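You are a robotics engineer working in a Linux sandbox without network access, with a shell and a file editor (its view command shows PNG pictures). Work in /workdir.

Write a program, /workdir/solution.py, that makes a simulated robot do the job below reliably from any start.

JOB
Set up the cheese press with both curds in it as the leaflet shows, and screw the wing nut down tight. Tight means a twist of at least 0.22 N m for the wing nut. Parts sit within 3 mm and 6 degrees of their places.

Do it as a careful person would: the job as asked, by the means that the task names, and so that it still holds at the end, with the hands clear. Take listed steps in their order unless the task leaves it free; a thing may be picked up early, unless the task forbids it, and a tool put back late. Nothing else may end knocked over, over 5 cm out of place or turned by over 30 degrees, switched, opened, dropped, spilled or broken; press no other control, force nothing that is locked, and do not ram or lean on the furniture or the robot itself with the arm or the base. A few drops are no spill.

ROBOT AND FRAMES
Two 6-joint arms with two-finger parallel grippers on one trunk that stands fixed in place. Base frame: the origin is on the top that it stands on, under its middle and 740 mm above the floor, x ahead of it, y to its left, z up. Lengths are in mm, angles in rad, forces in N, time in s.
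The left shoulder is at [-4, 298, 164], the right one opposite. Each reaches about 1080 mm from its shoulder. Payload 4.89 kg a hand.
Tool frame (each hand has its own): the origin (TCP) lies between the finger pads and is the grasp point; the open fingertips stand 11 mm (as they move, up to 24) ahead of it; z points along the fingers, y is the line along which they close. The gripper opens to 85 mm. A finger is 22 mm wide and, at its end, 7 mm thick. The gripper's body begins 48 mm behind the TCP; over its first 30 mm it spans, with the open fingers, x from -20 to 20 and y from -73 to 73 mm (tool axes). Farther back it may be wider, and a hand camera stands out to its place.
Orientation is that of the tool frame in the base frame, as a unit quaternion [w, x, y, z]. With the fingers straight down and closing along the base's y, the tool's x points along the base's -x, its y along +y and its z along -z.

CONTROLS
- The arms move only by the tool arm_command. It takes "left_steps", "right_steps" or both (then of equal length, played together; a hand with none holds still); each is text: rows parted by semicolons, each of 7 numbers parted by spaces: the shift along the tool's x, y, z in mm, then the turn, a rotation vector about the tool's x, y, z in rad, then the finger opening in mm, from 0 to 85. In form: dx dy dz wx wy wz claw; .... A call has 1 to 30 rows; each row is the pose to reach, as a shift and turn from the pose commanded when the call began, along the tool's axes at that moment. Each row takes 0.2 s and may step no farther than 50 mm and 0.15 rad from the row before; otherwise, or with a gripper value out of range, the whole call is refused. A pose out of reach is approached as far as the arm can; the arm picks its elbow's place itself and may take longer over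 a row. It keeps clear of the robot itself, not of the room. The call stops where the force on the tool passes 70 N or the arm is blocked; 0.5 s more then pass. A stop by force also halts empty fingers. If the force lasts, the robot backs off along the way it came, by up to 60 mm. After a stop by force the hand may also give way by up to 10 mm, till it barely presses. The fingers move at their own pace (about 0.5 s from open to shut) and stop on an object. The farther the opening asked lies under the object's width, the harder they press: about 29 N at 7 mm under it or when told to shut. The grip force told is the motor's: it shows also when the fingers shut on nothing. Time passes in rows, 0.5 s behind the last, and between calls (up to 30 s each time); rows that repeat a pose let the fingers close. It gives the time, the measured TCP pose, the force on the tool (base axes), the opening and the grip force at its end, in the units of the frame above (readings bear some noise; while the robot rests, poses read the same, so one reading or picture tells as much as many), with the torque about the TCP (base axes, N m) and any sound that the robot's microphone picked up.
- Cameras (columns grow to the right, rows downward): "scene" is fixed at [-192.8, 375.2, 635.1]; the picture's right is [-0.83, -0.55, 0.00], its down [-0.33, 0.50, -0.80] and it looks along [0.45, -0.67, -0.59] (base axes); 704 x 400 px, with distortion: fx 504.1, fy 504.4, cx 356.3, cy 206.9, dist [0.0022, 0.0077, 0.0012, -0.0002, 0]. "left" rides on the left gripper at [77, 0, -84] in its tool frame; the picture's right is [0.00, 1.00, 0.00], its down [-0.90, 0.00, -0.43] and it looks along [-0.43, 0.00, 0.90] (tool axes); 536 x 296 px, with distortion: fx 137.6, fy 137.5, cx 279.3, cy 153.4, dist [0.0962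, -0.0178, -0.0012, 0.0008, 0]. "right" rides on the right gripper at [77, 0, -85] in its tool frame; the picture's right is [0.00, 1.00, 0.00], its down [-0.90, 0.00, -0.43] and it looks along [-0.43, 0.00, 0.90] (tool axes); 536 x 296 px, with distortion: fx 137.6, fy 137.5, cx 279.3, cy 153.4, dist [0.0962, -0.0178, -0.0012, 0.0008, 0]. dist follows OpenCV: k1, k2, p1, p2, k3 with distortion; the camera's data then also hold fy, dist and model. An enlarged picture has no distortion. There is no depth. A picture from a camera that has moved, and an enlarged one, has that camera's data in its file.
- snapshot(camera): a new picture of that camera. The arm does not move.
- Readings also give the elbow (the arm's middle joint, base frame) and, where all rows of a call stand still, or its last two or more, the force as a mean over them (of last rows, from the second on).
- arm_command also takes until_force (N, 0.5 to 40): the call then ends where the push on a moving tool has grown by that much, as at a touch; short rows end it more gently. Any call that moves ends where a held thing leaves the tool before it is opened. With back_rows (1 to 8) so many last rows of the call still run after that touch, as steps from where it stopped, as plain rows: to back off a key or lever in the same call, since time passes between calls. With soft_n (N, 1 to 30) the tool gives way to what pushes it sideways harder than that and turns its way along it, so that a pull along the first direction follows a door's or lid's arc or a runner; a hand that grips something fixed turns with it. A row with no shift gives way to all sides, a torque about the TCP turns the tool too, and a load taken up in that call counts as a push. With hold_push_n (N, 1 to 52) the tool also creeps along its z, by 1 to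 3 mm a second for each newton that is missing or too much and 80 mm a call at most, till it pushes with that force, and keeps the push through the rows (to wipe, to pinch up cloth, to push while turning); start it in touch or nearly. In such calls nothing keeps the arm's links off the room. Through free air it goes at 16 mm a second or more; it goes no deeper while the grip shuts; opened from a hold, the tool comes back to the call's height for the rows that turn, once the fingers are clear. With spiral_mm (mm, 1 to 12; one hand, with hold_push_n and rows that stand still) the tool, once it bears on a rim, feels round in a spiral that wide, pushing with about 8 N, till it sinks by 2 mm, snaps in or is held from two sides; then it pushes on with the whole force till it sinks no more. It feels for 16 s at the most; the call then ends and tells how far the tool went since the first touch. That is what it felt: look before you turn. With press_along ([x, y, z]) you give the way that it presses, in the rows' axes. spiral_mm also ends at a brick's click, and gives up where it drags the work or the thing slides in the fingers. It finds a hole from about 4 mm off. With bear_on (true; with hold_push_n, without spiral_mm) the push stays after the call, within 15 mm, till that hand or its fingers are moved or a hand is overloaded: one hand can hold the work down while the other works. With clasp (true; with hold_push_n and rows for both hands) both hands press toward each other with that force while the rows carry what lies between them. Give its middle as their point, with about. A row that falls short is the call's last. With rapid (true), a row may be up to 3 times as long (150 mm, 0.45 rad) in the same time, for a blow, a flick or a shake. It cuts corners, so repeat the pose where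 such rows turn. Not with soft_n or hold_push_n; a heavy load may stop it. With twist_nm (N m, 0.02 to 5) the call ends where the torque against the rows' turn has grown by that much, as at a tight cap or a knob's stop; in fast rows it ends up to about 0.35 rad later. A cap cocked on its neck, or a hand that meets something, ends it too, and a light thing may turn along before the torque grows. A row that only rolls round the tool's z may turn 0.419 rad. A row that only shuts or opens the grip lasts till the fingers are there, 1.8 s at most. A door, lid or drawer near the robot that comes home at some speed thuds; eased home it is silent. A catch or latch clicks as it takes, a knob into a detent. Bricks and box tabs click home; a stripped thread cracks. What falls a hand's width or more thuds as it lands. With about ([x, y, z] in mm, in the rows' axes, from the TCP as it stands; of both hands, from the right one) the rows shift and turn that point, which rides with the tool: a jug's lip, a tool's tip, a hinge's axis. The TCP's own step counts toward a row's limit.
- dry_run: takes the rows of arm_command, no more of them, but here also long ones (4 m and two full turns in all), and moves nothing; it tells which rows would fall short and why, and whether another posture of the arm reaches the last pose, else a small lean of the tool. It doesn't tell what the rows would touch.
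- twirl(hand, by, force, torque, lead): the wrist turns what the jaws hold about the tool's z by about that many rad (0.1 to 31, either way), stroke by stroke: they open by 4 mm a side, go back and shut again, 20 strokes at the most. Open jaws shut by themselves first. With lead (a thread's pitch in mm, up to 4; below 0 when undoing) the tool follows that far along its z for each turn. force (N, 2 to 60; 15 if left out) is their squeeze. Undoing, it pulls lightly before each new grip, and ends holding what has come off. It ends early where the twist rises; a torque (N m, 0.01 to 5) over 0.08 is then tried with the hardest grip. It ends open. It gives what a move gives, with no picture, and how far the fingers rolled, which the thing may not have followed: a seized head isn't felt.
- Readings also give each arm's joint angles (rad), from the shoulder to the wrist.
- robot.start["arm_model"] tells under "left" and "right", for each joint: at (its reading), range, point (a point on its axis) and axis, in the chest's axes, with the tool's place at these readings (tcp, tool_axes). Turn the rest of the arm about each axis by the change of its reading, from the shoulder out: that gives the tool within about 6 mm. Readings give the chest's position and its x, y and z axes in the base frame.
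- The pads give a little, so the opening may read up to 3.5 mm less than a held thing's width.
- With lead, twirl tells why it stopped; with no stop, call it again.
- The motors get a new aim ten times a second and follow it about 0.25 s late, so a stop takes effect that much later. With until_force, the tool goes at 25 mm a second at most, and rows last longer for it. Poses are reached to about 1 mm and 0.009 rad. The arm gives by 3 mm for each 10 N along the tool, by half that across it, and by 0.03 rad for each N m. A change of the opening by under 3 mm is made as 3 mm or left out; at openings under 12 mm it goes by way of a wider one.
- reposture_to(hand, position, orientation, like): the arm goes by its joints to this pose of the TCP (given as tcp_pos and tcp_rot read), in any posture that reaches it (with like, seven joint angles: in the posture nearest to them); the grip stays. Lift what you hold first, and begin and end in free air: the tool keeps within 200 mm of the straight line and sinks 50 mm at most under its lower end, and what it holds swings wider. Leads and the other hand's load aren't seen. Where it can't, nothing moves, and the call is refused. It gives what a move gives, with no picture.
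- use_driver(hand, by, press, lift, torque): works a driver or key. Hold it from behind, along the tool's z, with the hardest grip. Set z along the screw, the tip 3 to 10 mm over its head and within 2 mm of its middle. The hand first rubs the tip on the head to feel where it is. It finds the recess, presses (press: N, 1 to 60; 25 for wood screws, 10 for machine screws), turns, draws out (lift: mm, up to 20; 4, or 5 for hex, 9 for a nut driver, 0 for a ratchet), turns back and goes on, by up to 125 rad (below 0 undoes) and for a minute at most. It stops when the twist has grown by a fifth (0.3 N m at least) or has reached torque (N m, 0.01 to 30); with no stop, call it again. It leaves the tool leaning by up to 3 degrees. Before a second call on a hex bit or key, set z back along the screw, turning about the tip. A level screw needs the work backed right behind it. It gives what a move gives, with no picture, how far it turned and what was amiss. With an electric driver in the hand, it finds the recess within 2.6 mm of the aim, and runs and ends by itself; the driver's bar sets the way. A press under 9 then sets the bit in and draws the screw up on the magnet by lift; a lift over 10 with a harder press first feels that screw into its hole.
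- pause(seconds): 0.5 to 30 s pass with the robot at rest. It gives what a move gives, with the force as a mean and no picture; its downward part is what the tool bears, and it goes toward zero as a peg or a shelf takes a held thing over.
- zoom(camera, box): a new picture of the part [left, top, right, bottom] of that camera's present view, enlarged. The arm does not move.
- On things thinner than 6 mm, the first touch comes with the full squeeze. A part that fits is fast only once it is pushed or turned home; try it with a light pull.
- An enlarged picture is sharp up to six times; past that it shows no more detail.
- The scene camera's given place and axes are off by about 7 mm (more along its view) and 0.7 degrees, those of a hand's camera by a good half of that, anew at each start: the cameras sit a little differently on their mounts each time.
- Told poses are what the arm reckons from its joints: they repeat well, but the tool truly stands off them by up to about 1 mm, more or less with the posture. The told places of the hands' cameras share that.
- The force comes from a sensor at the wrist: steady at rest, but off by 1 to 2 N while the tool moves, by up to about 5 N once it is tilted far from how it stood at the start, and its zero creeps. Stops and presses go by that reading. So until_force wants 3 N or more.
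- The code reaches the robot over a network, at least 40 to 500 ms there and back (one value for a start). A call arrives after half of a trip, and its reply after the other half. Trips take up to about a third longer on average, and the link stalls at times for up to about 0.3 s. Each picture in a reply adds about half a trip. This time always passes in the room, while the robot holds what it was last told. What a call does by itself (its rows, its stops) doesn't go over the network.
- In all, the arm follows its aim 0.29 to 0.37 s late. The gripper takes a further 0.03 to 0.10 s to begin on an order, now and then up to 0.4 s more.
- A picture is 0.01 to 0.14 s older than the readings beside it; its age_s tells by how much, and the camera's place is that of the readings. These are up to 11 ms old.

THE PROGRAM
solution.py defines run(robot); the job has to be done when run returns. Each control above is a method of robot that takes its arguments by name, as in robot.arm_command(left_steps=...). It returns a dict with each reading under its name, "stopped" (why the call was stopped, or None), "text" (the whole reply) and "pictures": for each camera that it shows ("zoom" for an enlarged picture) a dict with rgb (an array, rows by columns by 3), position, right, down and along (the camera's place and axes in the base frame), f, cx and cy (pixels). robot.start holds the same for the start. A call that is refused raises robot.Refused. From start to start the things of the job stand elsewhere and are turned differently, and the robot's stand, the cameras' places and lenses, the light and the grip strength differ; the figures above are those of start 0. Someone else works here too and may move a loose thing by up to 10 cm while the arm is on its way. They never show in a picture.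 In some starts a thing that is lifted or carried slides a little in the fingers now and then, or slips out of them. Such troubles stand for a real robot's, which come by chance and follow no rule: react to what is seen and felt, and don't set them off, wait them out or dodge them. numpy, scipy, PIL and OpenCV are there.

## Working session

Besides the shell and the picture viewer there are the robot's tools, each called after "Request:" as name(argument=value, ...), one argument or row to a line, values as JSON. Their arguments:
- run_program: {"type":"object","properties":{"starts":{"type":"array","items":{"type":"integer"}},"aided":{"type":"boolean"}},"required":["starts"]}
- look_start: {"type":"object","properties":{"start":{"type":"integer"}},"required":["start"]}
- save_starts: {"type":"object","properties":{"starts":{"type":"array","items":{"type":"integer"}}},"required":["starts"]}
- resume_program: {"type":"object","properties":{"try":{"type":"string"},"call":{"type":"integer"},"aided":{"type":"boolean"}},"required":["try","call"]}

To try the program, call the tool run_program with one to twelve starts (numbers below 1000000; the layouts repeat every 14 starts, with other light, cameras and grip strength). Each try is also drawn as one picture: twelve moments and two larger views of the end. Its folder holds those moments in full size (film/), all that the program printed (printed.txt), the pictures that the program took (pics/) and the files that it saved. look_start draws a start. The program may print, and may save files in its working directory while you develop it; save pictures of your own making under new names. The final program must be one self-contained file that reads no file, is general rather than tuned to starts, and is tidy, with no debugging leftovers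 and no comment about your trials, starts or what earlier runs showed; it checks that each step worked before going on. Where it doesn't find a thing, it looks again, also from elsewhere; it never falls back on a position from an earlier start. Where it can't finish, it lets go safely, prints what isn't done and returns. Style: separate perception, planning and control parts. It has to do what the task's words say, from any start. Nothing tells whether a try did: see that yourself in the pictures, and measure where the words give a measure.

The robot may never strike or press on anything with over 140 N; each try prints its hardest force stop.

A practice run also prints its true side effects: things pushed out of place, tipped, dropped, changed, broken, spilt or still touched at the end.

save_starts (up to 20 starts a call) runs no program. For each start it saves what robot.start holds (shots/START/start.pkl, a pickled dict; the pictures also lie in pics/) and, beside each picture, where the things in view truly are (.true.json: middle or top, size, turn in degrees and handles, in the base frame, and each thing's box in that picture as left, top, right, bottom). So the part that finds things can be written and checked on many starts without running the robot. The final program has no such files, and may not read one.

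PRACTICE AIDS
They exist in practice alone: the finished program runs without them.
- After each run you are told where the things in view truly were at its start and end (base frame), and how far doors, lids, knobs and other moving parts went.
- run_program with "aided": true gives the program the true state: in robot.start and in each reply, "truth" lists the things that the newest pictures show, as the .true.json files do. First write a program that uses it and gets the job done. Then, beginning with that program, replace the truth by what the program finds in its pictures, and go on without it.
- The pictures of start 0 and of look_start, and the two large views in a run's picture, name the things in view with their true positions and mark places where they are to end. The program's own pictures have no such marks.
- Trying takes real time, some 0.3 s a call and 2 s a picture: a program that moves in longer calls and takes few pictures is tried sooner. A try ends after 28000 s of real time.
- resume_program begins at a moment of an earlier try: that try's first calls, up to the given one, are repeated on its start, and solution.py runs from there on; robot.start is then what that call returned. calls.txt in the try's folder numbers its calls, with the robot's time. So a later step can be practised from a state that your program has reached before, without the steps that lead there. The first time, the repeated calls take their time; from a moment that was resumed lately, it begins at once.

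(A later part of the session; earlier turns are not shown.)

```bash
cd /workdir; cat src/s2b_plan.py
```

```text
CAMERA = shift(77, 0, -84.5) @ turn(-Y * np.arcsin(0.43)) @ turn(Z * PI / 2)   # roughly, in the tool frame
HAND_SKIN = gripper(OPEN)[1].surface(25.0)
ARM_BERTH = 22.0   # the robot keeps its arms this much farther from each other than from the mast
LOW = 45.0   # up to this height the pictures overstate what lies about


class Space:
    """Tells how much room the right arm has among a set of things.

    table is the corners of the table's top. lenience narrows the wider margins.
    """

    def __init__(self, arm, fixtures, table, solid_points, low_points, lenience=0.0):
        self.arm, self.fixtures, self.table, self.solid, self.low = arm, fixtures, table, solid_points, low_points
        self.least = -lenience * np.array([0, 1, 0, 1, 1, 1, 0])
        self.tall = solid_points[solid_points[:, 2] > 70][::3]

    def floor_plan(self, level=-np.inf):
        """A function that tells how far points lie, seen from above, from all that is higher than level."""
        things = np.vstack([self.solid, self.low])
        tree = cKDTree(things[things[:, 2] > level, :2])
        return lambda points: tree.query(points[..., :2])[0]

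    def inland(self, point):
        """How far a point lies within the part of the table where the hand works well."""
        x, y = point[:2]
        reach, behind_mast = length([x, y] - self.arm.foot[:2]), 120 + 0.4 * max(y, 0) - x
        return min(cv2.pointPolygonTest(self.table, (x, y), True) - 70, np.hypot(x, y) - 190,
                   reach - 270, 700 - reach, -behind_mast)

    def spare(self, tool, opening, load=None):
        """The room beyond the least that is allowed: all but the last entry have to be above zero.

        load is a held part, with its pose in the tool frame. The last entry is for low clutter.
        """
        joints = self.arm.solve(tool)
        if joints is None:
            return np.full(8, -100.0)
        back, (tips, body, _) = inverse(tool), gripper(round(opening))

        def gap(solid, points, frame=back):
            local = apply(frame, points)
            low, high = solid.bounds
            local = local[((local > low - 30) & (local < high + 30)).all(axis=1)]
            return min(solid.distance(local).min(initial=30), 30)

        links, skin = self.arm.capsules(joints), apply(tool, HAND_SKIN)
        centres, radii = beads(links[4:])
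        wrist = radii >= 40
        own = min(capsule_distance(skin, links[:3]).min(),
                  (capsule_distance(centres[wrist], links[:3]) - radii[wrist]).min())
        every, every_radii = beads(links[2:], 40)
        fixed = min(capsule_distance(skin, self.fixtures).min(),
                    (capsule_distance(every, self.fixtures) - every_radii).min() - 15)
        reach = min(capsule_distance(self.tall, links[4:]).min(initial=99), (centres[:, 2] - radii).min() - LOW)
        floor = min(apply(tool, tips.corners)[:, 2].min() + 1.5 * length(tool[:2, 2]) - 0.7, skin[:, 2].min() - 8)
        carried, low = 30.0, min(gap(tips, self.low), gap(body, self.low))
        if load:
            pose, cloud = tool @ load.pose, apply(tool, load.cloud[::7])
            carried = min(gap(load.shape.solid, self.solid, inverse(pose)), cloud[:, 2].min(),
                          capsule_distance(cloud, np.vstack([links[:3], self.fixtures])).min())
            low = min(low, gap(load.shape.solid, self.low, inverse(pose)))
        return np.array([gap(tips, self.solid) - 0.8, gap(body, self.solid) - 4.5, floor, reach - 12,
                         own - 33, fixed - 15, carried, low])

    def discomfort(self, tools, opening):
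        """A cost for standing at all these poses; infinite where one of them isn't allowed."""
        cost = 0.0
        for tool in tools:
            spare = self.spare(tool, opening)
            if (spare[:-1] < self.least).any():
                return np.inf
            cost = max(cost, np.exp(-spare / 10).clip(0, 3).sum() + 0.03 * self.arm.solve(tool)[5] ** 2)
        return cost

    def route(self, start, goal, opening, load=None):
        """Legs from start to goal, each a list of poses, no higher than they need to be; None if there is no way."""
        ends = [(tool, self.spare(tool, opening, load)) for tool in (start, goal)]
        if ends[1][1][:-1].min() < -3.5:
            return None

        def roomy(tool, margin):
            need = [np.minimum([15, 15, 15, 10, 0, 10, 15, 15], margin),
                    *(spare - 1 + 0.01 * margin * flat_gap(end, tool) for end, spare in ends)]
            return (self.spare(tool, opening, load) >= np.min(need, axis=0)).all()

        def raised(tool, height, aside):
            """The pose at that height, moved away from the arm's foot and the mast if it is near them."""
            offsets = (tool[:3, 3] - [self.arm.foot, np.zeros(3)]) * [1, 1, 0]
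            away = unit((offsets / length(offsets)[:, None] ** 4).sum(axis=0)) * (length(offsets).min() < 330)
            return shift(*away * aside + Z * max(height - tool[2, 3], 0)) @ tool

        def rise(a, b):
            count = int(length(a[:3, 3] - b[:3, 3]) / 15) + 1
            return [between(a, b, k / count) for k in range(1, count + 1)]

        lowest = min(start[2, 3], goal[2, 3])
        if flat_gap(start, goal) > 130:   # things may have been moved since they were seen
            hang = max((tool[2, 3] - apply(tool, load.cloud)[:, 2].min() for tool in (start, goal) if load), default=0)
            lowest = max(lowest, MOULD.height + 12 + hang if load else ROD_TOP + 50)
        heights = np.arange(lowest, max(lowest + 1, 430), 30)
        for margin, aside, height in itertools.product((15, 4, 0.5), (0, 70, 180), heights):
            a, b = raised(start, height, aside), raised(goal, height, aside)
            legs = [rise(start, a), self.arm.sweep(a, b), rise(b, goal)]
            if legs[1] and all(roomy(tool, margin) for tool in [*legs[1][::3], *itertools.chain(*legs)]):
                return legs
        return None


@dataclass
class Hold:
    """A way to hold a part: the point between the pads, and how far the fingertips reach past it.

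    With a heading of zero the fingers close along the part's y. aside moves them along their own width.
    """
    width: float
    opening: float
    point: tuple
    bite: float
    cost: float = 0.0
    aside: float = 0.0
    heading: float = 0.0

    def tool(self, tilt):
        """The tool's pose in the part's frame."""
        return tool_down(self.point, self.heading, tilt) @ shift(self.aside, 0, self.bite - finger_reach(self.width))


HOLDS = {
    PAN: [Hold(2, 16, (x, y, z), bite, cost) for y in (-41, 41)
          for x, z, bite, cost in ((30, 13, 2.4, 0), (-30, 13, 2.4, 1), (0, 12, 1.5, 2))],
    MOULD: [Hold(65, OPEN, (0, 0, 52), 10)],
    CURD: [Hold(55, 76, (0, 0, 35), 5), Hold(55, 76, (0, 0, 24), 8, 6)],
    FOLLOWER: [Hold(22, 44, (0, 0, 34), 10), Hold(22, 44, (0, 0, 32), 5, 3)],
    BAR: [Hold(30, 52, (x, 0, z), bite, cost + shallow) for z, bite, shallow in ((9, 6, 0), (11, 3, 2))
          for x, cost in ((0, 0), (28, 1), (-28, 2))],
    SPRING: [Hold(19, 40, (0, 0, 18), 8), Hold(19, 40, (0, 0, 18), 3, 1), Hold(19, 40, (0, 0, 15), 0, 2)],
    WASHER: [Hold(28, 46, (0, 0, 2), 3.5), Hold(28, 46, (0, 0, 2), 1.1, 1)],
    NUT: [Hold(18, 36, (0, 0, 6), 3.3), Hold(18, 36, (0, 0, 9), 2, 1)],
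}
# For righting a part. A nut is held by its wing tips, by a slanting hand with the pads' corners.
RIGHTING_HOLDS = {
    MOULD: [*HOLDS[MOULD], Hold(65, OPEN, (0, 0, 14), 10, 2)],
    NUT: [Hold(43, 58, (0, 0, 14.5), bite, cost, aside) for aside, bite, cost in ((0, 4, 0), (7.5, 3.5, 1), (-7.5, 3.5, 1))],
}
SAFE_LEAN = {MOULD: 0.65, CURD: 0.6, FOLLOWER: 0.7, NUT: 0.62}   # from here a part falls back on its foot
TILTS = (0.0, 0.25, -0.25, 0.45, -0.45, 0.65, -0.65, 0.8, -0.8, -0.95)
STEEP_TILTS = (1.25, 1.4, -1.4, -1.57)                 # with these a tipped part can still be stood on its edge
CARRYING_TILTS = (1.57, -1.25, 2.0, -2.0, 2.4, -2.4)   # with these it is not righted in one go
STANDOFF = 45.0
WING_ROOM = 60.0   # the opening at which the fingers pass round the nut's wings


@dataclass(eq=False)
class Seat:
    """Where a part belongs on the press. The heights are those of its underside."""
    shape: Shape
    offset: float   # along the board, from the rod
    level: float    # when it is home
    entry: float    # where it first meets what guides it

    def home(self, press):
        return press @ shift(self.offset, 0, self.level)


@dataclass
class Grasp:
    hold: Hold
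    part: np.ndarray   # the part's pose, in the guise that tool refers to
    tool: np.ndarray   # the tool's pose in the part's frame
    cost: float
    direct: bool = False   # whether the part can be seated as it is then held

    @property
    def opening(self):
        return self.hold.opening

    @property
    def tools(self):
        return [self.part @ self.tool]


@dataclass
class Push:
    """A stroke of the fingertips, for a part that can't be gripped as it lies."""
    opening: float
    part: np.ndarray      # the part's pose before
    outcome: np.ndarray   # and after
    tools: list
    cost: float
    width: float = 0.0    # if given, the fingers close lightly on the part, which is so wide


def backed(tool, distance):
    return tool @ shift(z=-distance)


def from_above(tool):
    """Whether the hand comes from above, with its fingers closing about level."""
    return abs(tool[2, 1]) < 0.25 and tool[2, 2] < -0.3


def holds_for(part):
    """The ways to hold a part as it rests now, the last ones for a tight spot."""
    holds = HOLDS[part.shape]
    if part.tipped and part.shape in RIGHTING_HOLDS:
        level = np.arctan2(part.pose[2, 1], part.pose[2, 0]) if part.shape.period else 0.0
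        holds = [replace(hold, heading=level) for hold in RIGHTING_HOLDS[part.shape]]
    return holds + [replace(hold, opening=hold.width + 7, cost=hold.cost + 3) for hold in holds if part.shape is not PAN]


def touches(tool, opening, points):
    local = apply(inverse(tool), points)
    return min(solid.distance(local).min() for solid in gripper(round(opening))) < 0.5


def cheapest(plans):
    return min((plan for plan in plans if plan and np.isfinite(plan.cost)), key=lambda plan: plan.cost, default=None)


def way_to_take(space, part, hold, tilt):
    """The roomiest grasp with that hold and tilt, or None."""
    grip = hold.tool(tilt)
    if touches(grip, hold.opening, part.shape.cloud):
        return None
    best = Grasp(hold, part.pose, grip, np.inf)
    for pose in part.shape.guises(part.pose):
        tool = pose @ grip
        if from_above(tool):
            cost = space.discomfort([tool, backed(tool, STANDOFF)], hold.opening)
            cost += hold.cost + 2 * abs(tilt) + 2 * (1 + tool[2, 2]) + 3 * abs(tool[2, 1])
            if cost < best.cost and (space.spare(tool, hold.width)[[0, 2]] > [-1, 0]).all():
                best = Grasp(hold, pose, grip, cost)
    return best if np.isfinite(best.cost) else None


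def ways_to_take(space, part, tilts=TILTS):
    return filter(None, (way_to_take(space, part, hold, tilt) for tilt in tilts for hold in holds_for(part)))


def can_take(space, part):
    return any(ways_to_take(space, part, TILTS + STEEP_TILTS + CARRYING_TILTS))


def release_pose(shape, target, grip, rim, opening):
    """Where the tool lets go: with the part at the target, or higher if the fingers would meet a rim."""
    tool = target @ grip
    tips = apply(tool, gripper(round(opening))[0].corners)[:, 2].min()
    return shift(z=max(rim + 1.5 - tips, 0) if shape is CURD else 0) @ tool


def way_to_set(space, shape, target, entry, hold, grip):
    """The cost and the guise of the target in which the hand has most room all the way down."""
    best, opening = (np.inf, None), min(hold.opening, hold.width + 12)
    for pose in shape.guises(target):
        if from_above(pose @ grip):
            tool = release_pose(shape, pose, grip, entry, hold.width)
            top = shift(z=entry + 10 - target[2, 3]) @ pose @ grip
            cost = space.discomfort([tool, between(tool, top, 0.5), top, shift(z=30) @ tool], opening)
            if cost < best[0]:
                best = cost, pose
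    return best


def screwed(pose, axis, angle):
    """The pose after a clockwise turn by that angle down the thread, which stands at axis."""
    return shift(z=-PITCH * angle / (2 * PI)) @ axis @ turn(-Z * angle) @ inverse(axis) @ pose


def way_to_screw(space, poses, grip):
    """Of the nut's poses, the one from which the hand turns it farthest and with most room, and that angle."""
    best = np.inf, None, 0.0
    for pose in poses:
        cost, wrist = 0.0, None
        for angle in np.linspace(0, PI, 9):
            tool = screwed(pose @ grip, pose, angle)
            cost = max(cost, space.discomfort([tool], WING_ROOM))
            if not np.isfinite(cost) or (angle and space.arm.solve(tool)[5] < wrist):
                break
            wrist = space.arm.solve(tool)[5]
            if angle and cost - 3 * angle < best[0]:
                best = cost - 3 * angle, pose, angle
    return best[1:]


def is_home(shape, pose, home):
    """Whether a measured pose is the home pose, with a margin for the measure's error."""
    error = min((inverse(home) @ guise for guise in shape.guises(pose)), key=lambda e: length(rotation_of(e)))
    middle = Z * shape.height / 2
    x, y, z = apply(error, middle) - middle
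    play = 5.0 if shape in (CURD, FOLLOWER, SPRING) else 2.5   # a wall or the rod keeps these in place
    return np.hypot(x, y) < play and -4.5 < z < 2.2 and lean_of(error) < 0.085 and (
        shape not in (PAN, BAR) or abs(yaw_of(error)) < 0.06)


def choose_grasp(space, part, seat, press):
    """The best grasp for a loose part, if possible one that also serves to seat it; None if there is none."""
    direct, indirect = [], []
    for tilt, hold in itertools.product(TILTS, holds_for(part)):
        if any(grasp.cost < hold.cost + 2 * abs(tilt) + 1 for grasp in direct):
            continue
        grasp = way_to_take(space, part, hold, tilt)
        indirect.append(grasp)
        if grasp and not (tilt and part.shape in (PAN, NUT) or part.tipped and part.shape in (CURD, NUT)):
            cost, _ = way_to_set(space, part.shape, seat.home(press), seat.entry, hold, grasp.tool)
            direct.append(replace(grasp, cost=grasp.cost + cost / 2, direct=True))
    return (cheapest(direct) or cheapest(indirect) or cheapest(ways_to_take(space, part, STEEP_TILTS))
            or cheapest(ways_to_take(space, part, CARRYING_TILTS)))


def way_to_push(space, part, bearing, path, outcome, opening=8.0, edge=11.0, quarters=(0, 1, 2, 3)):
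    """The roomiest stroke in which an edge of the fingertips follows a path, or None.

    The path's poses count from under the part's middle, with x toward bearing. The edge lies that
    far ahead of the fingers' middle. quarters are the turns of the hand that will do.
    """
    frame, pushes = placed([*part.middle[:2], part.underside], bearing), []
    for heading, tilt in itertools.product(np.array(quarters) * PI / 2, TILTS[:7]):
        hand = tool_down([0, 0, 0], heading, tilt) @ shift(edge * np.cos(heading), 0, -finger_reach(opening))
        tools = [frame @ pose @ hand for pose in path]
        if not touches(tools[0], opening, part.cloud):
            cost = space.discomfort([*tools, backed(tools[0], STANDOFF), backed(tools[-1], STANDOFF)], opening)
            pushes.append(Push(opening, part.pose, outcome, tools, cost + max(PI - lean_of(tool) for tool in tools)))
    return cheapest(pushes)


def way_to_flatten(space, nut):
    """A nut that lies on its hub rolls out of a grip: press both its wings down on the table."""
    bearing = np.arctan2(nut.pose[1, 2], nut.pose[0, 2])
    outcome = shift(*6 * nut.pose[:2, 2]) @ kindred_stances(nut)[0]
    return way_to_push(space, nut, bearing, [shift(3.5, 0, 24), shift(12.2, 0, 2.5)], outcome, 28, -11, (0, 2))


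def way_to_roll(space, curd):
    """A lying curd swings in a gentle grip: raise one end till it falls on the other, with what turn there is room for."""
    for angle, sign in itertools.product((PI / 3, PI / 6, 0), (1, -1)):
        way = sign * curd.pose[:2, 2]
        path = [shift(-12, 0, 24 + 18 * share) @ turn(Y * angle * share) for share in np.linspace(0, 1, 5)]
        outcome = shift(*curd.middle[:2] + 14 * way, curd.underside)
        push = way_to_push(space, curd, np.arctan2(way[1], way[0]), path, outcome, 70, 0, (0, 2))
        if push:
            return replace(push, width=HOLDS[CURD][0].width)
    return None


def way_to_rake(space, part):
    """A straight stroke that brings a part out of a tight spot, or None."""
    room, cloud, options = space.floor_plan(part.underside + 3), part.cloud[::5], []

    def openness(point):
        return min(room(point) - 110, space.inland(point), 0)

    for bearing in np.arange(0, 2 * PI, PI / 16):
        way = turn(Z * bearing)[:3, 0]
        for distance in itertools.takewhile(lambda d: room(cloud + d * way).min() > 3.6, range(30, 160, 20)):
            gain = openness(part.middle + distance * way) - openness(part.middle) - distance / 8
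            options.append((gain, bearing, distance, way))
    for gain, bearing, distance, way in sorted(options, key=lambda option: -option[0]):
        back = ((cloud - part.middle) @ way).min()
        path = [shift(back + ahead, 0, 8) for ahead in (-11, distance / 3, 2 * distance / 3, distance, distance - 5)]
        push = gain > 5 and way_to_push(space, part, bearing, path, shift(*distance * way) @ part.pose)
        if push:
            return push
    return None


def choose_plan(space, part, seat, press):
    """The next thing to do to a loose part: a Grasp, a Push, or None if the hand can't get at it."""
    if part.shape is NUT and part.tipped and lean_of(part.pose) < 1.85:
        return way_to_flatten(space, part) or way_to_rake(space, part)
    roll = part.shape is CURD and part.tipped and way_to_roll(space, part)
    return roll or choose_grasp(space, part, seat, press) or way_to_rake(space, part)


def vantages(space, tool, opening, load, target, screens, through=False):
    """Two poses near tool and turned like it that together show best where the target is.

    With through, the second one is tool itself.
    """
    level = turn(Z * yaw_of(tool))[:3, :3]
    offsets = [level @ step for step in itertools.product((0, -70, -35, 35, 70), (0, -75, 75), (0, 35, 70))]
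    poses, knowledge = [], []
    for offset in offsets:
        pose = shift(*offset) @ tool
        if offset.any() and min(space.spare(shift(z=z) @ pose, opening, load)[:-1].min() for z in (0, 60)) < 5:
            continue
        camera = pose @ CAMERA
        points = apply(target.pose, target.shape.outline(apply(inverse(target.pose), camera[:3, 3]))[0])
        local = apply(inverse(camera), points)
        own = [(gripper(round(opening))[2], pose)] + ([(load.shape.solid, pose @ load.pose)] if load else [])
        seen = (abs(local[:, :2]) < [1.3, 0.85] * local[:, 2:]).all(axis=1)
        seen &= ~hidden(points, camera[:3, 3], [*own, *screens], 2.0)
        ray = target.middle - camera[:3, 3]
        poses.append(pose)
        knowledge.append(seen.mean() ** 2 * (np.eye(3) - np.outer(unit(ray), unit(ray))) * (200 / length(ray)) ** 2)

    def doubt(pair):
        a, b = pair
        spread = np.diag(np.linalg.inv(knowledge[a] + knowledge[b] + 0.01 * np.eye(3))) @ [1, 1, 0.4]
        return np.log(spread) + (flat_gap(poses[a], poses[b]) + 1.5 * length((poses[b] - tool)[:3, 3])) / 600

    pairs = itertools.product(range(len(poses)), range(1 if through else len(poses)))
    return [poses[k] for k in min(pairs, key=doubt)]


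def ways_to_rest(part, grip):
    """How a held part may be put on the table, the best way first, each with the yaws that are worth trying.

    It stands upright; or it leans so little that it rights itself; or it lies, the nearer to upright the better.
    """
    shape = part.shape
    yield np.eye(4), shape.period or 0.1
    if part.tipped:
        leans = [turn(side * grip[:3, 1] * SAFE_LEAN.get(shape, 0.38)) for side in (-1, 1)]
        halfway = [pose for pose in stances(shape)[1:2] if lean_of(pose) < lean_of(part.pose) - 0.3]
        for pose in (min(leans, key=lambda lean: (lean @ grip)[2, 2]), *halfway, part.pose):
            tipped = Part(shape, pose)
            yield shift(*-tipped.middle[:2], -tipped.underside) @ pose, 2 * PI


def settled(shape, pose):
    """The part as it comes to rest when it is let go on the table in that pose."""
    if not Part(shape, pose).tipped:
        foot = min(pose, shape.upended(pose), key=lambda end: end[2, 3])
        pose = placed(foot[:3, 3], yaw_of(foot))
    return Part(shape, shift(z=-Part(shape, pose).underside) @ pose)


def is_handy(space, part):
    """Whether an upright part can be taken in a plain way, or a lying one be righted even if it turns a little."""
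    if not part.tipped:
        return any(way_to_take(space, part, hold, 0.0) for hold in holds_for(part) if hold.cost <= 1)
    turned = (Part(part.shape, spun(part, angle)) for angle in (0, 0.4, -0.4))
    return all(any(ways_to_take(space, each, STEEP_TILTS + TILTS)) for each in turned)


def free_spot(space, part, hold, grip, press):
    """A pose just over the bare table where the hand can let go of a held part and take it again well."""
    shape, room = part.shape, space.floor_plan()
    spots = np.array([(x, y, 2.5) for x in range(120, 500, 20) for y in range(-480, 200, 20)])
    spots = spots[[space.inland(spot) > 0 for spot in spots]]
    detour = length(spots - part.pose[:3, 3]) + length(spots - press[:3, 3])
    best = spots[np.argsort(detour / 40 - room(spots).clip(0, shape.radius + 50))[:60]]
    for (stance, period), spot in itertools.product(ways_to_rest(part, grip), best):
        for yaw in np.arange(0, period, PI / 6):
            pose = placed(spot, yaw) @ stance
            if room(apply(pose, shape.cloud)).min() > 12:
                _, pose = way_to_set(space, shape, pose, pose[2, 3], hold, grip)
                if pose is not None and is_handy(space, settled(shape, pose)):
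                    return pose
    return None


def feelers(spacing, rings):
    """Level shifts at which to try for a hole: none at first, then rings round that place."""
    return np.vstack([np.zeros(3), *(ring(k * spacing, 0, count=6 * k)[0] for k in range(1, rings + 1))])
```

```bash
cd /workdir; sed -n 1,340p src/s4_job.py
```

```text
# ======================================================================================
# THE JOB
# ======================================================================================

PAN_TOP = BOARD_TOP + PAN_FLOOR
CURD_TOP = PAN_TOP + MOULD_FLOOR + CURD.height
BAR_TOP = CURD_TOP + FOLLOWER_SHOULDER + BAR.height
WASHER_TOP = BAR_TOP + SPRING.height + WASHER.height
THREAD_START = ROD_TOP - 6   # the nut slips on this far before the thread takes it
SIDES = (SEAT_OFFSET, -SEAT_OFFSET)
LEAFLET = [
    Seat(PAN, 0, BOARD_TOP, ROD_TOP),
    *(Seat(MOULD, side, PAN_TOP, BOARD_TOP + 10) for side in SIDES),
    *(Seat(CURD, side, PAN_TOP + MOULD_FLOOR, PAN_TOP + MOULD.height) for side in SIDES),
    *(Seat(FOLLOWER, side, CURD_TOP, PAN_TOP + MOULD.height) for side in SIDES),
    Seat(BAR, 0, BAR_TOP - BAR.height, ROD_TOP),
    Seat(SPRING, 0, BAR_TOP, ROD_TOP),
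    Seat(WASHER, 0, BAR_TOP + SPRING.height, ROD_TOP),
    Seat(NUT, 0, THREAD_START, ROD_TOP),
]
LEEWAY = {MOULD: 0.7, CURD: 0.5, FOLLOWER: 0.0}   # how far a part may go in off the middle of its guide
# How far off the middle each part still finds its hole.
PLAY = {PAN: 1.3, MOULD: 1.5, CURD: 2.5, FOLLOWER: 1.0, BAR: 1.3, SPRING: 2.2, WASHER: 1.1, NUT: 0.9}
# Twists in N m: more than a free nut takes, what the job asks, more than the spring resists, and what is applied.
RUNNING_TWIST, TIGHT, STIFF_TWIST, AIMED_TWIST = 0.1, 0.22, 0.37, 0.48
BEARING = 12.0   # N: the push that keeps the press from turning along
ATTEMPTS = 8     # for each step

OVERHEAD = 380.0   # the hand clears all that stands on the table at this height
# Where the hand looks from: distance and bearing from the arm's foot, and its heading.
SURVEY = [(330, -60, -150), (330, -25, -120), (480, -15, -90), (580, -10, -30), (640, 0, -80), (660, 18, -20),
          (720, 42, 0), (620, 50, 0), (560, 68, 0), (480, 48, -30), (330, 70, -20), (330, 40, -50),
          (330, 10, -80), (480, 15, -30)]
SECOND_SURVEY = [(420, 0, 40), (420, 35, 100), (600, 30, 90), (640, 65, 40), (520, 80, 60), (360, 60, 30),
                 (330, 20, -20), (330, -15, -60), (420, -35, -50), (330, -80, -110)]
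# How it looks at the rod's tip: heading from the outward direction, tilt, and a shift along the tool's x.
CLOSE_LOOKS = [(-140, 0, 0), (-90, 0.4, 0), (-90, -0.5, 0), (0, 0, -70), (60, 0, 0), (90, -0.4, -40)]


def last_seat(shape):
    return [seat for seat in LEAFLET if seat.shape is shape][-1]


def seats_before(shape):
    return LEAFLET[:LEAFLET.index(last_seat(shape))]


class Missing(Trouble):
    """A part is not where it was seen before."""

    def __init__(self, part):
        super().__init__(f"the {part.shape.name} is not where it was")


class Workshop:
    """The robot at the table, with what it knows about the things on it."""

    def __init__(self, robot):
        self.robot = robot
        self.hand, self.arm, self.mount = Hand(robot, "right"), Arm(robot.start, "right"), Mount()
        self.fixtures, self.clutter = MAST, np.zeros((0, 3))
        self.press, self.props, self.loose, self.built = None, [], [], {}
        self.load, self.hold = None, None   # the held part, with its pose in the tool frame, and how it is held
        self.depth_error = 0.0
        self.overview, self.table = [], None   # the last survey's views, and the table's colour
        self.table_corners = None

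    # ---- getting about and looking ----

    @property
    def parts(self):
        return [self.press, *self.built.values(), *self.props, *self.loose] if self.press else []

    @property
    def opening(self):
        return max(self.hand.opening, self.hand.width)

    @property
    def rod_end(self):
        return Part(ROD_END, self.press.pose @ shift(z=ROD_TOP))

    def space(self, *without, ahead=(), lenience=0.0):
        """The room among the things, without some parts. The seats ahead count as amply filled."""
        low = self.clutter[:, 2] < LOW
        clouds = [part.cloud for part in self.parts if part not in without]
        clouds += [apply(self.press.pose, 1.1 * apply(seat.home(np.eye(4)), seat.shape.cloud)) for seat in ahead]
        solid = np.vstack([self.clutter[~low], *clouds])
        return Space(self.arm, self.fixtures, self.table_corners, solid, self.clutter[low], lenience)

    def screens(self, target):
        return [part.screen for part in self.parts if part is not target and flat_gap(part.pose, target.pose) < 200
                and not (target.shape is ROD_END and part is self.press)]

    def travel(self, *goals):
        """Go to the first of the goals to which there is a way."""
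        for goal in goals:
            legs = self.space().route(self.hand.aim, goal, self.opening, self.load)
            if legs:
                return self.hand.move(*legs)
            log("no route", self.hand.aim[:3, 3], goal[:3, 3])
        raise Trouble("there is no free way for the arm")

    def look(self, part=None, margin=8.0):
        """A view of the part, or of all that lies ahead of the fingers."""
        points = None
        if part:
            low, high = part.shape.solid.bounds
            points = apply(part.pose, list(itertools.product(*zip(low - margin, high + margin))))
        picture = self.hand.picture(points)
        screens = [(gripper(round(self.hand.width))[2], self.hand.pose)]
        centres, radii = beads(np.vstack([self.fixtures, self.arm.capsules(self.hand.joints)[:5]]))
        if self.load:
            screens.append((self.load.shape.solid, self.hand.pose @ self.load.pose))
        if part:
            eye = np.array(picture["position"])
            nearer = length(centres - eye) - radii < length(part.middle - eye)
            centres, radii = centres[nearer], radii[nearer]
        elif self.load:
            cloud = apply(self.hand.pose, self.load.cloud[::5])
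            centres, radii = np.vstack([centres, cloud]), np.r_[radii, np.full(len(cloud), 8.0)]
        return View(picture, self.mount, screens, (centres, radii))

    def clear_the_view(self):
        """Raise both hands and turn the left arm out of the way."""
        hand, arm = Hand(self.robot, "left"), Arm(self.robot.start, "left")
        for each in (self.hand, hand):
            each.move([shift(z=max(OVERHEAD - each.aim[2, 3], 0)) @ each.aim])
        hand.move(arm.sweep(hand.aim, tool_down([500, 820, OVERHEAD + 120], 0.5)))
        self.fixtures = np.vstack([MAST, arm.capsules(hand.joints) + [0, 0, 0, 0, 0, 0, ARM_BERTH]])

    def survey(self, stations):
        views = []
        for distance, bearing, heading in stations:
            position = apply(placed(self.arm.foot * [1, 1, 0], np.radians(bearing)), [distance, 0, OVERHEAD])
            station = tool_down(position, np.radians(heading))
            if self.hand.aim[2, 3] < OVERHEAD - 5:
                self.travel(station)
            else:
                self.hand.move(self.arm.sweep(self.hand.aim, station))
            views.append(self.look())
        return views

    def take_stock(self):
        """Find the press and all parts that are still to go on it, from more places if one is missing."""
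        self.overview = []
        for stations, least in ((SURVEY, FOUND), (SECOND_SURVEY, 0.8 * FOUND)):
            self.overview += self.survey(stations)
            if self.table is None:
                self.table = table_colour(self.overview)
                Scan(self.overview, self.table).calibrate()
            missing = self.sort_out(Scan(self.overview, self.table, least))
            if not missing:
                return
        if PRESS in missing:
            raise Trouble("the press base was not found")

    def sort_out(self, scan):
        """Take over what the scan shows. Returns the shapes that it doesn't show."""
        pose = scan.find_press(self.press and self.press.pose, self.built.values())
        if pose is None:
            return [PRESS]
        self.press = self.press or Part(PRESS, pose)
        self.move_press(pose @ inverse(self.press.pose))
        self.props, self.loose, self.table_corners, missing = [], [], scan.corners, []
        for shape in (SLATE, PEG_BLOCK):
            self.props += scan.find(shape, 1, self.parts)
        seats = [seat for seat in LEAFLET if seat not in self.built]
        held = collections.Counter([self.load.shape] if self.load else [])
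        for shape, count in (collections.Counter(seat.shape for seat in seats) - held).items():
            next_up = shape is seats[0].shape and not self.load
            found = scan.find(shape, count, self.parts, [seats[0].home(pose)] if next_up else [])
            self.loose += found
            missing += [shape] * (count - len(found))
        self.clutter = scan.clutter(self.parts, np.vstack([self.fixtures, self.arm.capsules(self.hand.joints)[:1]]))
        log("stock", [(p.shape.name, p.middle.round().tolist(), round(np.degrees(lean_of(p.pose)))) for p in self.parts], missing)
        return missing

    def calibrate_camera(self):
        """Look at the rod's tip from all round, and find from that and the survey how the camera sits."""
        tip, close = self.rod_end, []
        outward = np.arctan2(*(tip.middle - self.arm.foot)[1::-1])
        for heading, tilt, aside in CLOSE_LOOKS:
            tool = tool_down(tip.pose[:3, 3], outward + np.radians(heading), tilt) @ shift(aside, 0, -60)
            if np.isfinite(self.space().discomfort([tool], self.opening)):
                self.travel(tool)
                close.append(self.look(tip, 15))
                self.refit(self.rod_end, close[-1:], 2.5)
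        large = [part for part in self.parts if part.shape in (PRESS, PAN, MOULD) and abs(part.pose[2, 3]) < 3]
        sightings = [(part, self.overview, on_table(part.shape)) for part in large]
        quality = calibrate(self.mount, [*sightings, (tip, close, on_table(ROD_END))])
        log("mount", self.mount.error[:3, 3], rotation_of(self.mount.error) * 1000, quality, len(close), tip.pose[:3, 3], self.press.pose[:3, 3])

    def refit(self, part, views, reach, tilt=0.0):
        """Fit a part to the views, letting it be off by about reach mm."""
        shape, screens = part.shape, self.screens(part)
        spin = 0.2 if shape is NUT or part.tipped else reach / shape.radius * bool(shape.period)
        slack = [reach, reach, min(reach, 1.5), tilt, tilt, spin]
        pose, quality = best_fit(shape, likely_poses(part), views, slack, screens=screens)
        log("refit", part.shape.name, len(views), (pose - part.pose)[:3, 3], np.degrees(wrapped(yaw_of(pose) - yaw_of(part.pose))), np.degrees(lean_of(pose)), quality, show=(views, part.shape, pose, self.screens(part)))
        for wider in (10, 20):
            if quality < 0.5 and part in self.loose:
                rough, _ = fit(shape, part.pose, views, [wider, wider, *slack[2:]], screens=screens)
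                far, better = fit(shape, rough, views, slack, screens=screens)
                if better > quality + 0.15:
                    pose, quality = far, better
        if quality < FOUND:
            raise Missing(part)
        part.pose, part.match = pose, quality
        if shape is MOULD and part in self.loose:
            part.pose = right_way_up(part, views, screens)

    def inspect(self, part, tool, through=False, tilt=0.0, margin=8.0):
        """Measure a part from two places near the tool pose. Returns the views."""
        views = []
        for pose in vantages(self.space(), tool, self.opening, self.load, part, self.screens(part), through):
            self.travel(pose, tool)
            views.append(self.look(part, margin))
        self.refit(part, views, 2.5, tilt)
        return views

    def check_load(self, unmoved=False):
        """Measure how the held part lies between the fingers.

        A single picture misjudges the depth a little. It shows by how much while the part is still unmoved.
        """
        load, self.load = self.load, None
        view, tool = self.look(Part(load.shape, self.hand.pose @ load.pose), 10), self.hand.pose
        sight = unit(load.middle - CAMERA[:3, 3])
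        expected = tool @ shift(*sight * self.depth_error * (not unmoved)) @ load.pose
        frame = tool @ shift(z=finger_reach(self.hand.width) - 6)
        sag = 0.03 if load.shape is PAN else 0.006
        shape = CURD.squeezed(self.hand.width) if load.shape is CURD else load.shape
        pose, quality = fit(shape, expected, [view], [1.0, 0.5, 1.0, sag, 0.03, 0.006], frame)
        loose = [3.5, 0.5, 3.5, sag, 0.12, 0.006]
        slid, better = fit(shape, expected, [view], loose, frame)
        if better > quality + 0.05:
            pose, quality = slid, better
        if quality < max(0.5, 0.85 * load.match):
            view = self.look(Part(load.shape, expected), 10 + load.shape.radius * 0.7)
            changes = [np.r_[0, 0, 3, Y * angle] for angle in np.arange(-0.8, 0.9, 0.2)]
            changes += [np.r_[X * way, 0, 0, 0] for way in np.arange(-shape.radius, shape.radius, 9)]
            far, better = best_fit(shape, [nudged(expected, frame, c) for c in changes], [view], loose, frame)
            if better > quality + 0.12:
                pose, quality = far, better
        log("slid" if separation(pose, expected) > 6 else "held", (inverse(tool) @ (pose - expected))[:3, 3], np.degrees(rotation_of(inverse(expected) @ pose)), quality)
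        found = Part(load.shape, inverse(tool) @ pose if quality > 0.25 else inverse(tool) @ expected)
        if unmoved and (length(found.middle - load.middle) > 7 or quality < 0.5 * load.match):
            raise Missing(load)
        if quality < 0.45 and not self.hand.firm:
            raise Slipped(f"the {shape.name} is not between the fingers")
        if unmoved:
            self.depth_error = (found.middle - load.middle) @ sight
        self.load = Part(load.shape, shift(*-sight * self.depth_error) @ found.pose, quality)
        log("load", load.shape.name, self.load.middle - load.middle, np.degrees(rotation_of(inverse(load.pose) @ self.load.pose)), self.depth_error, quality, better, show=([view], shape, tool @ self.load.pose, []))

    def has_turned(self, grip):
        """Whether the held part no longer lies as it did when the tool's pose in its frame was grip."""
        return length(rotation_of(self.load.pose @ grip)) > 0.14

    # ---- taking and setting down ----

    def approach(self, part, seat):
        """Come up to a loose part and measure it, and push it if need be till it can be gripped. Returns the grasp."""
        for leeway in (9, 15, 15, 20, 25, 25):
            part.pose = above_table(part)
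            plans = (choose_plan(self.space(part, lenience=less), part, seat, self.press.pose) for less in (0, 2.5))
            plan = next(filter(None, plans), None)
            if plan is None:
                raise Trouble(f"the hand can't get at the {part.shape.name}")
            log(*(("grasp", part.shape.name, plan.hold, np.degrees(PI - lean_of(plan.tool)), plan.cost, plan.direct) if isinstance(plan, Grasp) else ("aside", "PUSH", part.shape.name, plan.opening, len(plan.tools), np.degrees(PI - lean_of(plan.tools[0])), part.middle, Part(part.shape, plan.outcome).middle)))
            part.pose, self.hand.opening = plan.part, plan.opening
            leaning = abs(part.pose[2, 2]) < 0.9995
            self.inspect(part, backed(plan.tools[0], STANDOFF), True, 0.05 * leaning)
            if separation(part.pose, plan.part) < leeway:
                if isinstance(plan, Grasp):
                    return plan
                self.push(part, plan)
        raise Missing(part)

    def push(self, part, plan):
        """Make a planned stroke at the place where the part was last measured."""
        change = shift(*(part.middle - Part(part.shape, plan.part).middle)[:2])
        first, *rest = (change @ tool for tool in plan.tools)
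        self.hand.move([backed(first, STANDOFF - 10)], step=15.0)
        if self.reach_in(first) and (not plan.width or self.hand.cradle(plan.width)):
            self.hand.feel(rest, 12, 5)
            part.pose = change @ plan.outcome
        self.hand.release(plan.opening)
        log("pushed", (self.hand.pose - rest[-1])[:3, 3], self.hand.force)
        self.hand.move([backed(self.hand.aim, STANDOFF)], step=10.0)

    def take(self, part, seat):
        """Pick a loose part up. Returns whether it can be seated as it is held."""
        grasp = self.approach(part, seat)
        tool = above_table(part) @ grasp.tool
        self.hand.move([backed(tool, STANDOFF - 10)], step=15.0)
        try:
            self.pick_up(part, grasp.hold, tool)
        except Trouble:
            log("no grip", (self.hand.pose - tool)[:3, 3], self.hand.width, self.hand.squeeze)
            self.load = None
            self.hand.release(grasp.hold.opening)
            self.hand.move([backed(self.hand.aim, STANDOFF)])
            raise
        self.loose.remove(part)
        return grasp.direct

    def reach_in(self, tool):
        """Feel the open fingers on to the tool pose. True if nothing was in their way."""
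        return not self.hand.feel([tool], 20) or separation(self.hand.pose, tool) < 2.5

    def skim(self, tool, hold):
        """Touch the table with the open fingers, and rise so that they just clear it as they close."""
        swing = (finger_reach(hold.width) - finger_reach(hold.opening)) * -tool[2, 2]
        if not (self.reach_in(shift(z=3) @ tool) and self.hand.feel([shift(z=-8) @ tool], 4, 3)):
            return False
        height = (self.hand.pose - tool)[2, 3] + swing + 0.7
        log("skim", height, self.hand.force)
        self.hand.move([shift(z=height) @ tool], step=4.0)
        return abs(height) < 4

    def pick_up(self, part, hold, tool):
        """Close the fingers on a part at the tool pose, lift it a little and see that it came along."""
        low = apply(tool, gripper(round(hold.width))[0].corners)[:, 2].min() < 2.2
        close = self.hand.cradle if part.shape is CURD else self.hand.grip
        if not ((self.skim(tool, hold) if low else self.reach_in(tool)) and close(hold.width)):
            raise Missing(part)
        self.load, self.hold = replace(part, pose=inverse(self.hand.pose) @ part.pose), hold
        self.check_load(unmoved=True)
        self.hand.move([shift(z=16) @ tool], step=8.0)
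        self.check_load()
        if apply(self.hand.pose, self.load.middle)[2] < part.middle[2] + 6:
            raise Slipped(f"the {part.shape.name} did not come along")

    def let_go(self):
        """Open the fingers and draw back."""
        shape, self.load = self.load.shape, None
        if shape is CURD:   # it slides straight down between fingers that only just open
```

```bash
cd /workdir; sed -n 341,680p src/s4_job.py
```

```text
            for opening in self.hand.opening + np.array([3.2, 6.4]):
                self.hand.release(opening)
        self.hand.release(min(self.hold.opening, self.hold.width + 12))
        self.hand.move([shift(z=30) @ self.hand.aim], step=10.0)

    def set_aside(self):
        """Put the held part on the table. Returns it."""
        shape, space = self.load.shape, self.space(ahead=seats_before(self.load.shape))
        for _ in range(3):
            grip, held = inverse(self.load.pose), Part(shape, self.hand.pose @ self.load.pose)
            spot = free_spot(space, held, self.hold, grip, self.press.pose)
            if spot is None:
                raise Trouble(f"there is no room to set the {shape.name} down")
            log("aside", spot[:3, 3], np.degrees(lean_of(spot)))
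            self.travel(shift(z=10) @ spot @ grip)
            self.check_load()
            if not self.has_turned(grip):
                break
        gap = Part(shape, self.hand.aim @ self.load.pose).underside
        self.hand.move([shift(z=min(8 - gap, 0)) @ self.hand.aim], step=15.0)
        self.hand.feel([shift(z=-11) @ self.hand.aim], 6, 3)
        self.loose.append(settled(shape, self.hand.pose @ self.load.pose))
        self.let_go()
        return self.loose[-1]

    def make_way(self, wanted):
        """Stand aside each part that keeps the hand from the wanted one, or that the growing press would shut in."""
        for part in [part for part in self.loose if part is not wanted]:
            hinders = (flat_gap(part.pose, wanted.pose) < 200 and not can_take(self.space(wanted), wanted)
                       and can_take(self.space(wanted, part), wanted))
            shut_in = (flat_gap(part.pose, self.press.pose) < 220
                       and not can_take(self.space(part, ahead=seats_before(part.shape)), part))
            if (hinders or shut_in) and can_take(self.space(part), part):
                log("aside", part.shape.name, hinders, shut_in)
                self.take(part, last_seat(part.shape))
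                self.set_aside()

    # ---- seating ----

    def move_press(self, change):
        for part in (self.press, *self.built.values()):
            part.pose = change @ part.pose

    def align_press(self, views):
        """Correct the base's pose by the same views in which a part on it was measured."""
        pose, _ = fit(PRESS, self.press.pose, views, [1, 1, 1, 0, 0, 0.005], screens=self.screens(self.press))
        self.press.pose = placed([*pose[:2, 3], self.press.pose[2, 3]], yaw_of(pose))

    def guide(self, seat):
        """The part that gives a seat beside the rod its place."""
        shape = PAN if seat.shape is MOULD else MOULD
        return next(part for s, part in self.built.items() if s.shape is shape and s.offset in (0, seat.offset))

    def home(self, seat):
        """A part's place on the press, or as near to that as its guide leaves room for."""
        home = seat.home(self.press.pose)
        if not seat.offset:
            return home
        centre = apply(self.guide(seat).pose, X * seat.offset * (seat.shape is MOULD))[:2]
        stray = home[:2, 3] - centre
        x, y = centre + unit(stray) * min(length(stray), LEEWAY[seat.shape])
        return placed([x, y, seat.level], yaw_of(self.press.pose))

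    def sight(self, seat, tool):
        """Measure the seat from near the tool pose."""
        if seat.offset:
            views = self.inspect(self.guide(seat), tool)
            if seat.shape is MOULD:
                self.align_press(views)
            return
        tip = self.rod_end
        self.inspect(tip, tool)
        self.move_press(shift(*(tip.pose - self.rod_end.pose)[:2, 3]))
        if seat.shape in (PAN, BAR):
            before = self.press.pose
            self.refit(self.press, [self.look(self.press)], 1.0)
            turned, self.press.pose = yaw_of(inverse(before) @ self.press.pose), before
            self.move_press(before @ turn(Z * turned) @ inverse(before))

    def line_up(self, seat):
        """Bring the held part to just above its seat. Returns the pose in which it is to go home."""
        shape, rise, grip = seat.shape, seat.entry - seat.level, inverse(self.load.pose)
        planned, space = self.home(seat), self.space(lenience=2.5)
        if shape is NUT:
            target, _ = way_to_screw(space, [planned @ turn(Z * k * PI / 8) for k in range(16)], grip)
        else:
            _, target = way_to_set(space, shape, planned, seat.entry, self.hold, grip)
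        if target is None:
            self.set_aside()
            raise Trouble(f"the hand has no room to seat the {shape.name}")
        self.sight(seat, shift(z=rise + 14) @ target @ grip)
        target = self.home(seat) @ inverse(planned) @ target
        self.travel(shift(z=rise + 12) @ target @ grip)
        self.check_load()
        if self.has_turned(grip):
            self.set_aside()
            raise Trouble(f"the {shape.name} turned in the fingers")
        return target

    def slide_down(self, goal):
        """Slide the held part down the rod to the tool pose goal, giving way to the side where it rubs.

        Returns by how much it gave way, or None if it stuck.
        """
        idle, way = self.hand.force, np.zeros(3)
        for _ in range(10):
            if not self.hand.feel([shift(*way) @ goal], 25):
                return way
            push = (self.hand.force - idle) * [1, 1, 0]
            way = (self.hand.aim - goal)[:3, 3] * [1, 1, 0] + 0.5 * unit(push) * (length(push) > 0.6)
            log("rubs", (self.hand.pose - goal)[:3, 3], push, way)
            if length(way) > 4:
                break
            self.hand.move([shift(*way[:2], (self.hand.aim - goal)[2, 3] + 1) @ goal], step=4.0)
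        return None

    def lower(self, seat, target):
        """Feel the held part down from just above its seat. Returns how far short of the target it stays."""
        shape, rise, grip = seat.shape, seat.entry - seat.level, inverse(self.load.pose)
        home = release_pose(shape, target, grip, seat.entry, self.hold.width)
        caught = rise > 10 and self.hand.feel([shift(z=rise - 7) @ target @ grip], 5)
        if not caught and rise > 25 and not seat.offset:
            way = self.slide_down(shift(z=12) @ home)
            caught, home = (True, home) if way is None else (False, shift(*way) @ home)
        if not caught:
            deepest = shift(z=0 if shape in (CURD, FOLLOWER) else -3) @ home
            for force in (3, 6) if shape in (NUT, MOULD) else (3,):   # a chamfer centres these under a firmer push
                if (self.hand.pose - home)[2, 3] > 1:
                    self.hand.feel([deepest], 5, force)
        log("lowered", caught, (self.hand.pose - home)[:3, 3], self.hand.force)
        return (self.hand.pose - home)[2, 3]

    def put(self, seat):
        """Bring the held part home. Where it catches, feel round for the hole, then measure anew. Returns it."""
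        shape, rise = seat.shape, seat.entry - seat.level
        for rings in (1, 2, 2):
            planned = self.line_up(seat)
            for aside in feelers(PLAY[shape], rings):
                target = shift(*aside) @ planned
                above = shift(z=rise + 4) @ target @ inverse(self.load.pose)
                self.hand.move([above], step=15.0)
                short = self.lower(seat, target)
                if short < (1 if shape is NUT else 3):
                    self.let_go()
                    self.loose.append(Part(shape, target))
                    return self.loose[-1]
                self.hand.move([above], step=8.0)
                if short < rise - 8:   # it was not the rim that held it up
                    break
            self.hand.move([shift(z=10) @ above], step=8.0)
            self.check_load()
        self.set_aside()
        raise Trouble(f"the {shape.name} did not go home")

    def lookout(self, part):
        """A tool pose over a part of the press."""
        if flat_gap(self.hand.aim, part.pose) < 100 and self.hand.aim[2, 3] < ROD_TOP + 100:
            return shift(z=max(part.middle[2] + 45 - self.hand.aim[2, 3], 0)) @ self.hand.aim
        return tool_down([*part.middle[:2], ROD_TOP + 70], np.arctan2(*(part.middle - self.arm.foot)[1::-1]))

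    def confirm(self, seat, part):
        """Look at a part from two sides, and count it as built in if it is home. True if it is."""
        self.inspect(part, self.lookout(part), tilt=min(1.5 / part.shape.radius, 0.04))
        home = self.home(seat)
        log("confirm", (part.middle - Part(part.shape, home).middle), is_home(part.shape, part.pose, home))
        if is_home(part.shape, part.pose, home):
            self.loose.remove(part)
            yaw = yaw_of(home) + wrapped(yaw_of(part.pose) - yaw_of(home), PI)
            self.built[seat] = Part(part.shape, placed([*part.middle[:2], seat.level], yaw))
        return seat in self.built

    def fetch(self, part, seat):
        """Take a loose part so that it can be seated, if need be by way of a better place."""
        self.make_way(part)
        for _ in range(4):
            if self.take(part, seat):
                return
            part = self.set_aside()
        raise Trouble(f"the hand can't take the {part.shape.name} the right way")

    def fit_part(self, seat):
        """One step of the leaflet."""
        if self.load and self.load.shape is not seat.shape:
            self.set_aside()
        if not self.load:
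            home = self.home(seat)
            parts = sorted((p for p in self.loose if p.shape is seat.shape), key=lambda p: flat_gap(p.pose, home))
            if not parts:
                raise Trouble(f"the {seat.shape.name} was not found")
            if flat_gap(parts[0].pose, home) < 15 and self.confirm(seat, parts[0]):
                return
            self.fetch(parts[0], seat)
        if not self.confirm(seat, self.put(seat)):
            raise Trouble(f"the {seat.shape.name} is not home")

    def nudge(self, seat, slide):
        """Grip a seat's mould where it stands, and slide it with its curd."""
        mould, curd = self.guide(seat), self.built[seat]
        standing = Part(MOULD, placed([*mould.pose[:2, 3], PAN_TOP]))
        grasp = next(ways_to_take(self.space(mould, curd, lenience=2.5), standing), None)
        if grasp is None:
            return
        tool, self.hand.opening = grasp.part @ grasp.tool, grasp.hold.opening
        self.travel(backed(tool, STANDOFF - 10))
        if self.reach_in(tool) and self.hand.grip(grasp.hold.width):
            self.hand.play([slide @ self.hand.aim] * 3)
            mould.pose, curd.pose = slide @ mould.pose, slide @ curd.pose
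        self.hand.release(min(grasp.hold.opening, grasp.hold.width + 12))
        self.hand.move([shift(z=30) @ self.hand.aim], step=10.0)

    def centre(self, seat):
        """A curd may lie against its mould's wall: shift the mould till both are well within their places."""
        mould, curd = self.guide(seat), self.built[seat]
        for nudges in range(4):
            views = self.inspect(curd, self.lookout(curd), margin=40)
            self.refit(mould, views, 1.0)
            self.align_press(views)
            strays = np.array([part.middle - seat.home(self.press.pose)[:3, 3] for part in (mould, curd)]) * [1, 1, 0]
            log("centre", seat.offset, *strays)
            if nudges == 3 or (length(strays) < [1.4, 1.9]).all():
                return
            self.nudge(seat, shift(*-0.6 * strays[0] - 0.4 * strays[1]))

    # ---- screwing ----

    def stroke(self, nut, sweep, before):
        """Grip the nut and turn it by sweep, or until it is tight; the more it resists, the smaller the steps.

        before is the most twist that it has taken so far. Returns the most that it has taken now, and
        whether that is enough: either the aimed twist, or a stiff one over so long a way that the press may be turning.
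        """
        hand, start, angle, sink, stiff_way = self.hand, self.hand.aim, 0.0, 0.0, 0.0
        idle_twist, idle_push = hand.torque[2], hand.force[2]
        if not hand.grip(HOLDS[NUT][0].width):
            log("regrip failed", hand.width, hand.squeeze)
            hand.release(WING_ROOM)
            raise Missing(nut)
        if before < RUNNING_TWIST:
            rows = [screwed(start, nut.pose, a) for a in np.arange(PI / 24, sweep + 0.01, PI / 24)]
            hand.play([*rows, rows[-1]], twist_nm=RUNNING_TWIST)
            angle = length(rotation_of(inverse(start) @ hand.aim))
        most = max(before, hand.torque[2] - idle_twist)
        log("stroke", np.degrees(sweep), np.degrees(angle), most, hand.pose[2, 3], hand.force, hand.width, truth=("press base", "wing nut"))
        while angle < sweep - 0.02 and most < AIMED_TWIST and stiff_way < 0.35:
            step = 0.02 if most > 0.33 else 0.04
            angle += step
            if most > TIGHT:
                sink = np.clip(sink + np.clip(0.15 * (BEARING + idle_push - hand.force[2]), -1.2, 1.2), 0, 6)
            hand.play([shift(z=-sink) @ screwed(start, nut.pose, angle)] * 2)
            twist = hand.torque[2] - idle_twist
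            most, stiff_way = max(most, twist), stiff_way + step * (twist > STIFF_TWIST)
            log("step", np.degrees(angle), twist, sink, hand.pose[2, 3], hand.force, hand.width, truth=("press base", "wing nut"))
        if most > TIGHT:
            hand.play([screwed(start, nut.pose, angle - 0.05)] * 2)
        hand.release(WING_ROOM)
        nut.pose = screwed(nut.pose, nut.pose, angle)
        return most, most >= AIMED_TWIST or stiff_way >= 0.35

    def plan_stroke(self, nut):
        """The tool pose at which the next stroke begins, and how far it can turn."""
        grip = HOLDS[NUT][0].tool(0)
        pose, sweep = way_to_screw(self.space(nut, lenience=2.5), NUT.guises(nut.pose), grip)
        if pose is None:
            raise Trouble("the hand has no room to turn the wing nut")
        return pose @ grip, sweep

    def tighten(self):
        """Screw the nut down, stroke by stroke, until it bears on the washer and takes the twist."""
        nut, self.hand.opening = self.built[LEAFLET[-1]], WING_ROOM
        self.inspect(nut, backed(self.plan_stroke(nut)[0], STANDOFF), True)
        tool, sweep = self.plan_stroke(nut)
        self.travel(backed(tool, STANDOFF))
        if not self.reach_in(tool):
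            raise Missing(nut)
        twist = RUNNING_TWIST if nut.pose[2, 3] < WASHER_TOP + 2 else 0.0
        for _ in range(40):
            twist, tight = self.stroke(nut, sweep, twist if nut.pose[2, 3] < WASHER_TOP + 3 else 0.0)
            if tight:
                break
            self.refit(nut, [self.look(nut)], 0.4)
            tool, sweep = self.plan_stroke(nut)
            self.hand.move(self.arm.sweep(self.hand.aim, tool))
        self.hand.move([shift(z=40) @ self.hand.aim], step=10.0)
        self.inspect(nut, self.lookout(nut))
        log("tight", twist, nut.pose[:3, 3])
        if not tight or nut.pose[2, 3] > WASHER_TOP + 1.5:
            raise Trouble("the wing nut is not down tight")

    # ---- getting over troubles ----

    def recover(self):
        """Get clear, see what the hand holds, and look over the table again."""
        if not self.hand.holding:
            self.load = None
        if self.hand.aim[2, 3] < OVERHEAD - 30:
            self.hand.move([shift(z=25) @ self.hand.aim], step=8.0)
        self.take_stock()

    def persist(self, step, *arguments):
        """Do a step; when it goes wrong, look at how things stand now and try again."""
        for attempt in range(ATTEMPTS):
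            try:
                if attempt or not self.press:
                    self.recover()
                return step(*arguments)
            except Trouble as trouble:
                print(f"Trouble: {trouble}.")
                log("trouble")
        raise Trouble("too many attempts went wrong")

    def stand_down(self):
        """Put down what is held and raise the hand."""
        with contextlib.suppress(Trouble):
            if self.load and self.hand.holding:
                self.set_aside()
        with contextlib.suppress(Trouble):
            self.hand.move([shift(z=max(ROD_TOP + 130 - self.hand.aim[2, 3], 0)) @ self.hand.aim], step=20.0)


def run(robot):
    workshop = Workshop(robot)
    try:
        workshop.clear_the_view()
        workshop.persist(workshop.calibrate_camera)
        for seat in LEAFLET:
            workshop.persist(workshop.fit_part, seat)
            if seat.shape is CURD:
                workshop.persist(workshop.centre, seat)
            log("built", seat.shape.name)
        workshop.persist(workshop.tighten)
        print("The press is set up and the wing nut is tight.")
    except (Trouble, robot.Refused) as trouble:
        left = [f"putting the {seat.shape.name} on" for seat in LEAFLET if seat not in workshop.built]
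        print(f"Stopped: {trouble}. Not done: {', '.join([*left, 'tightening the wing nut'])}.")
    workshop.stand_down()
```

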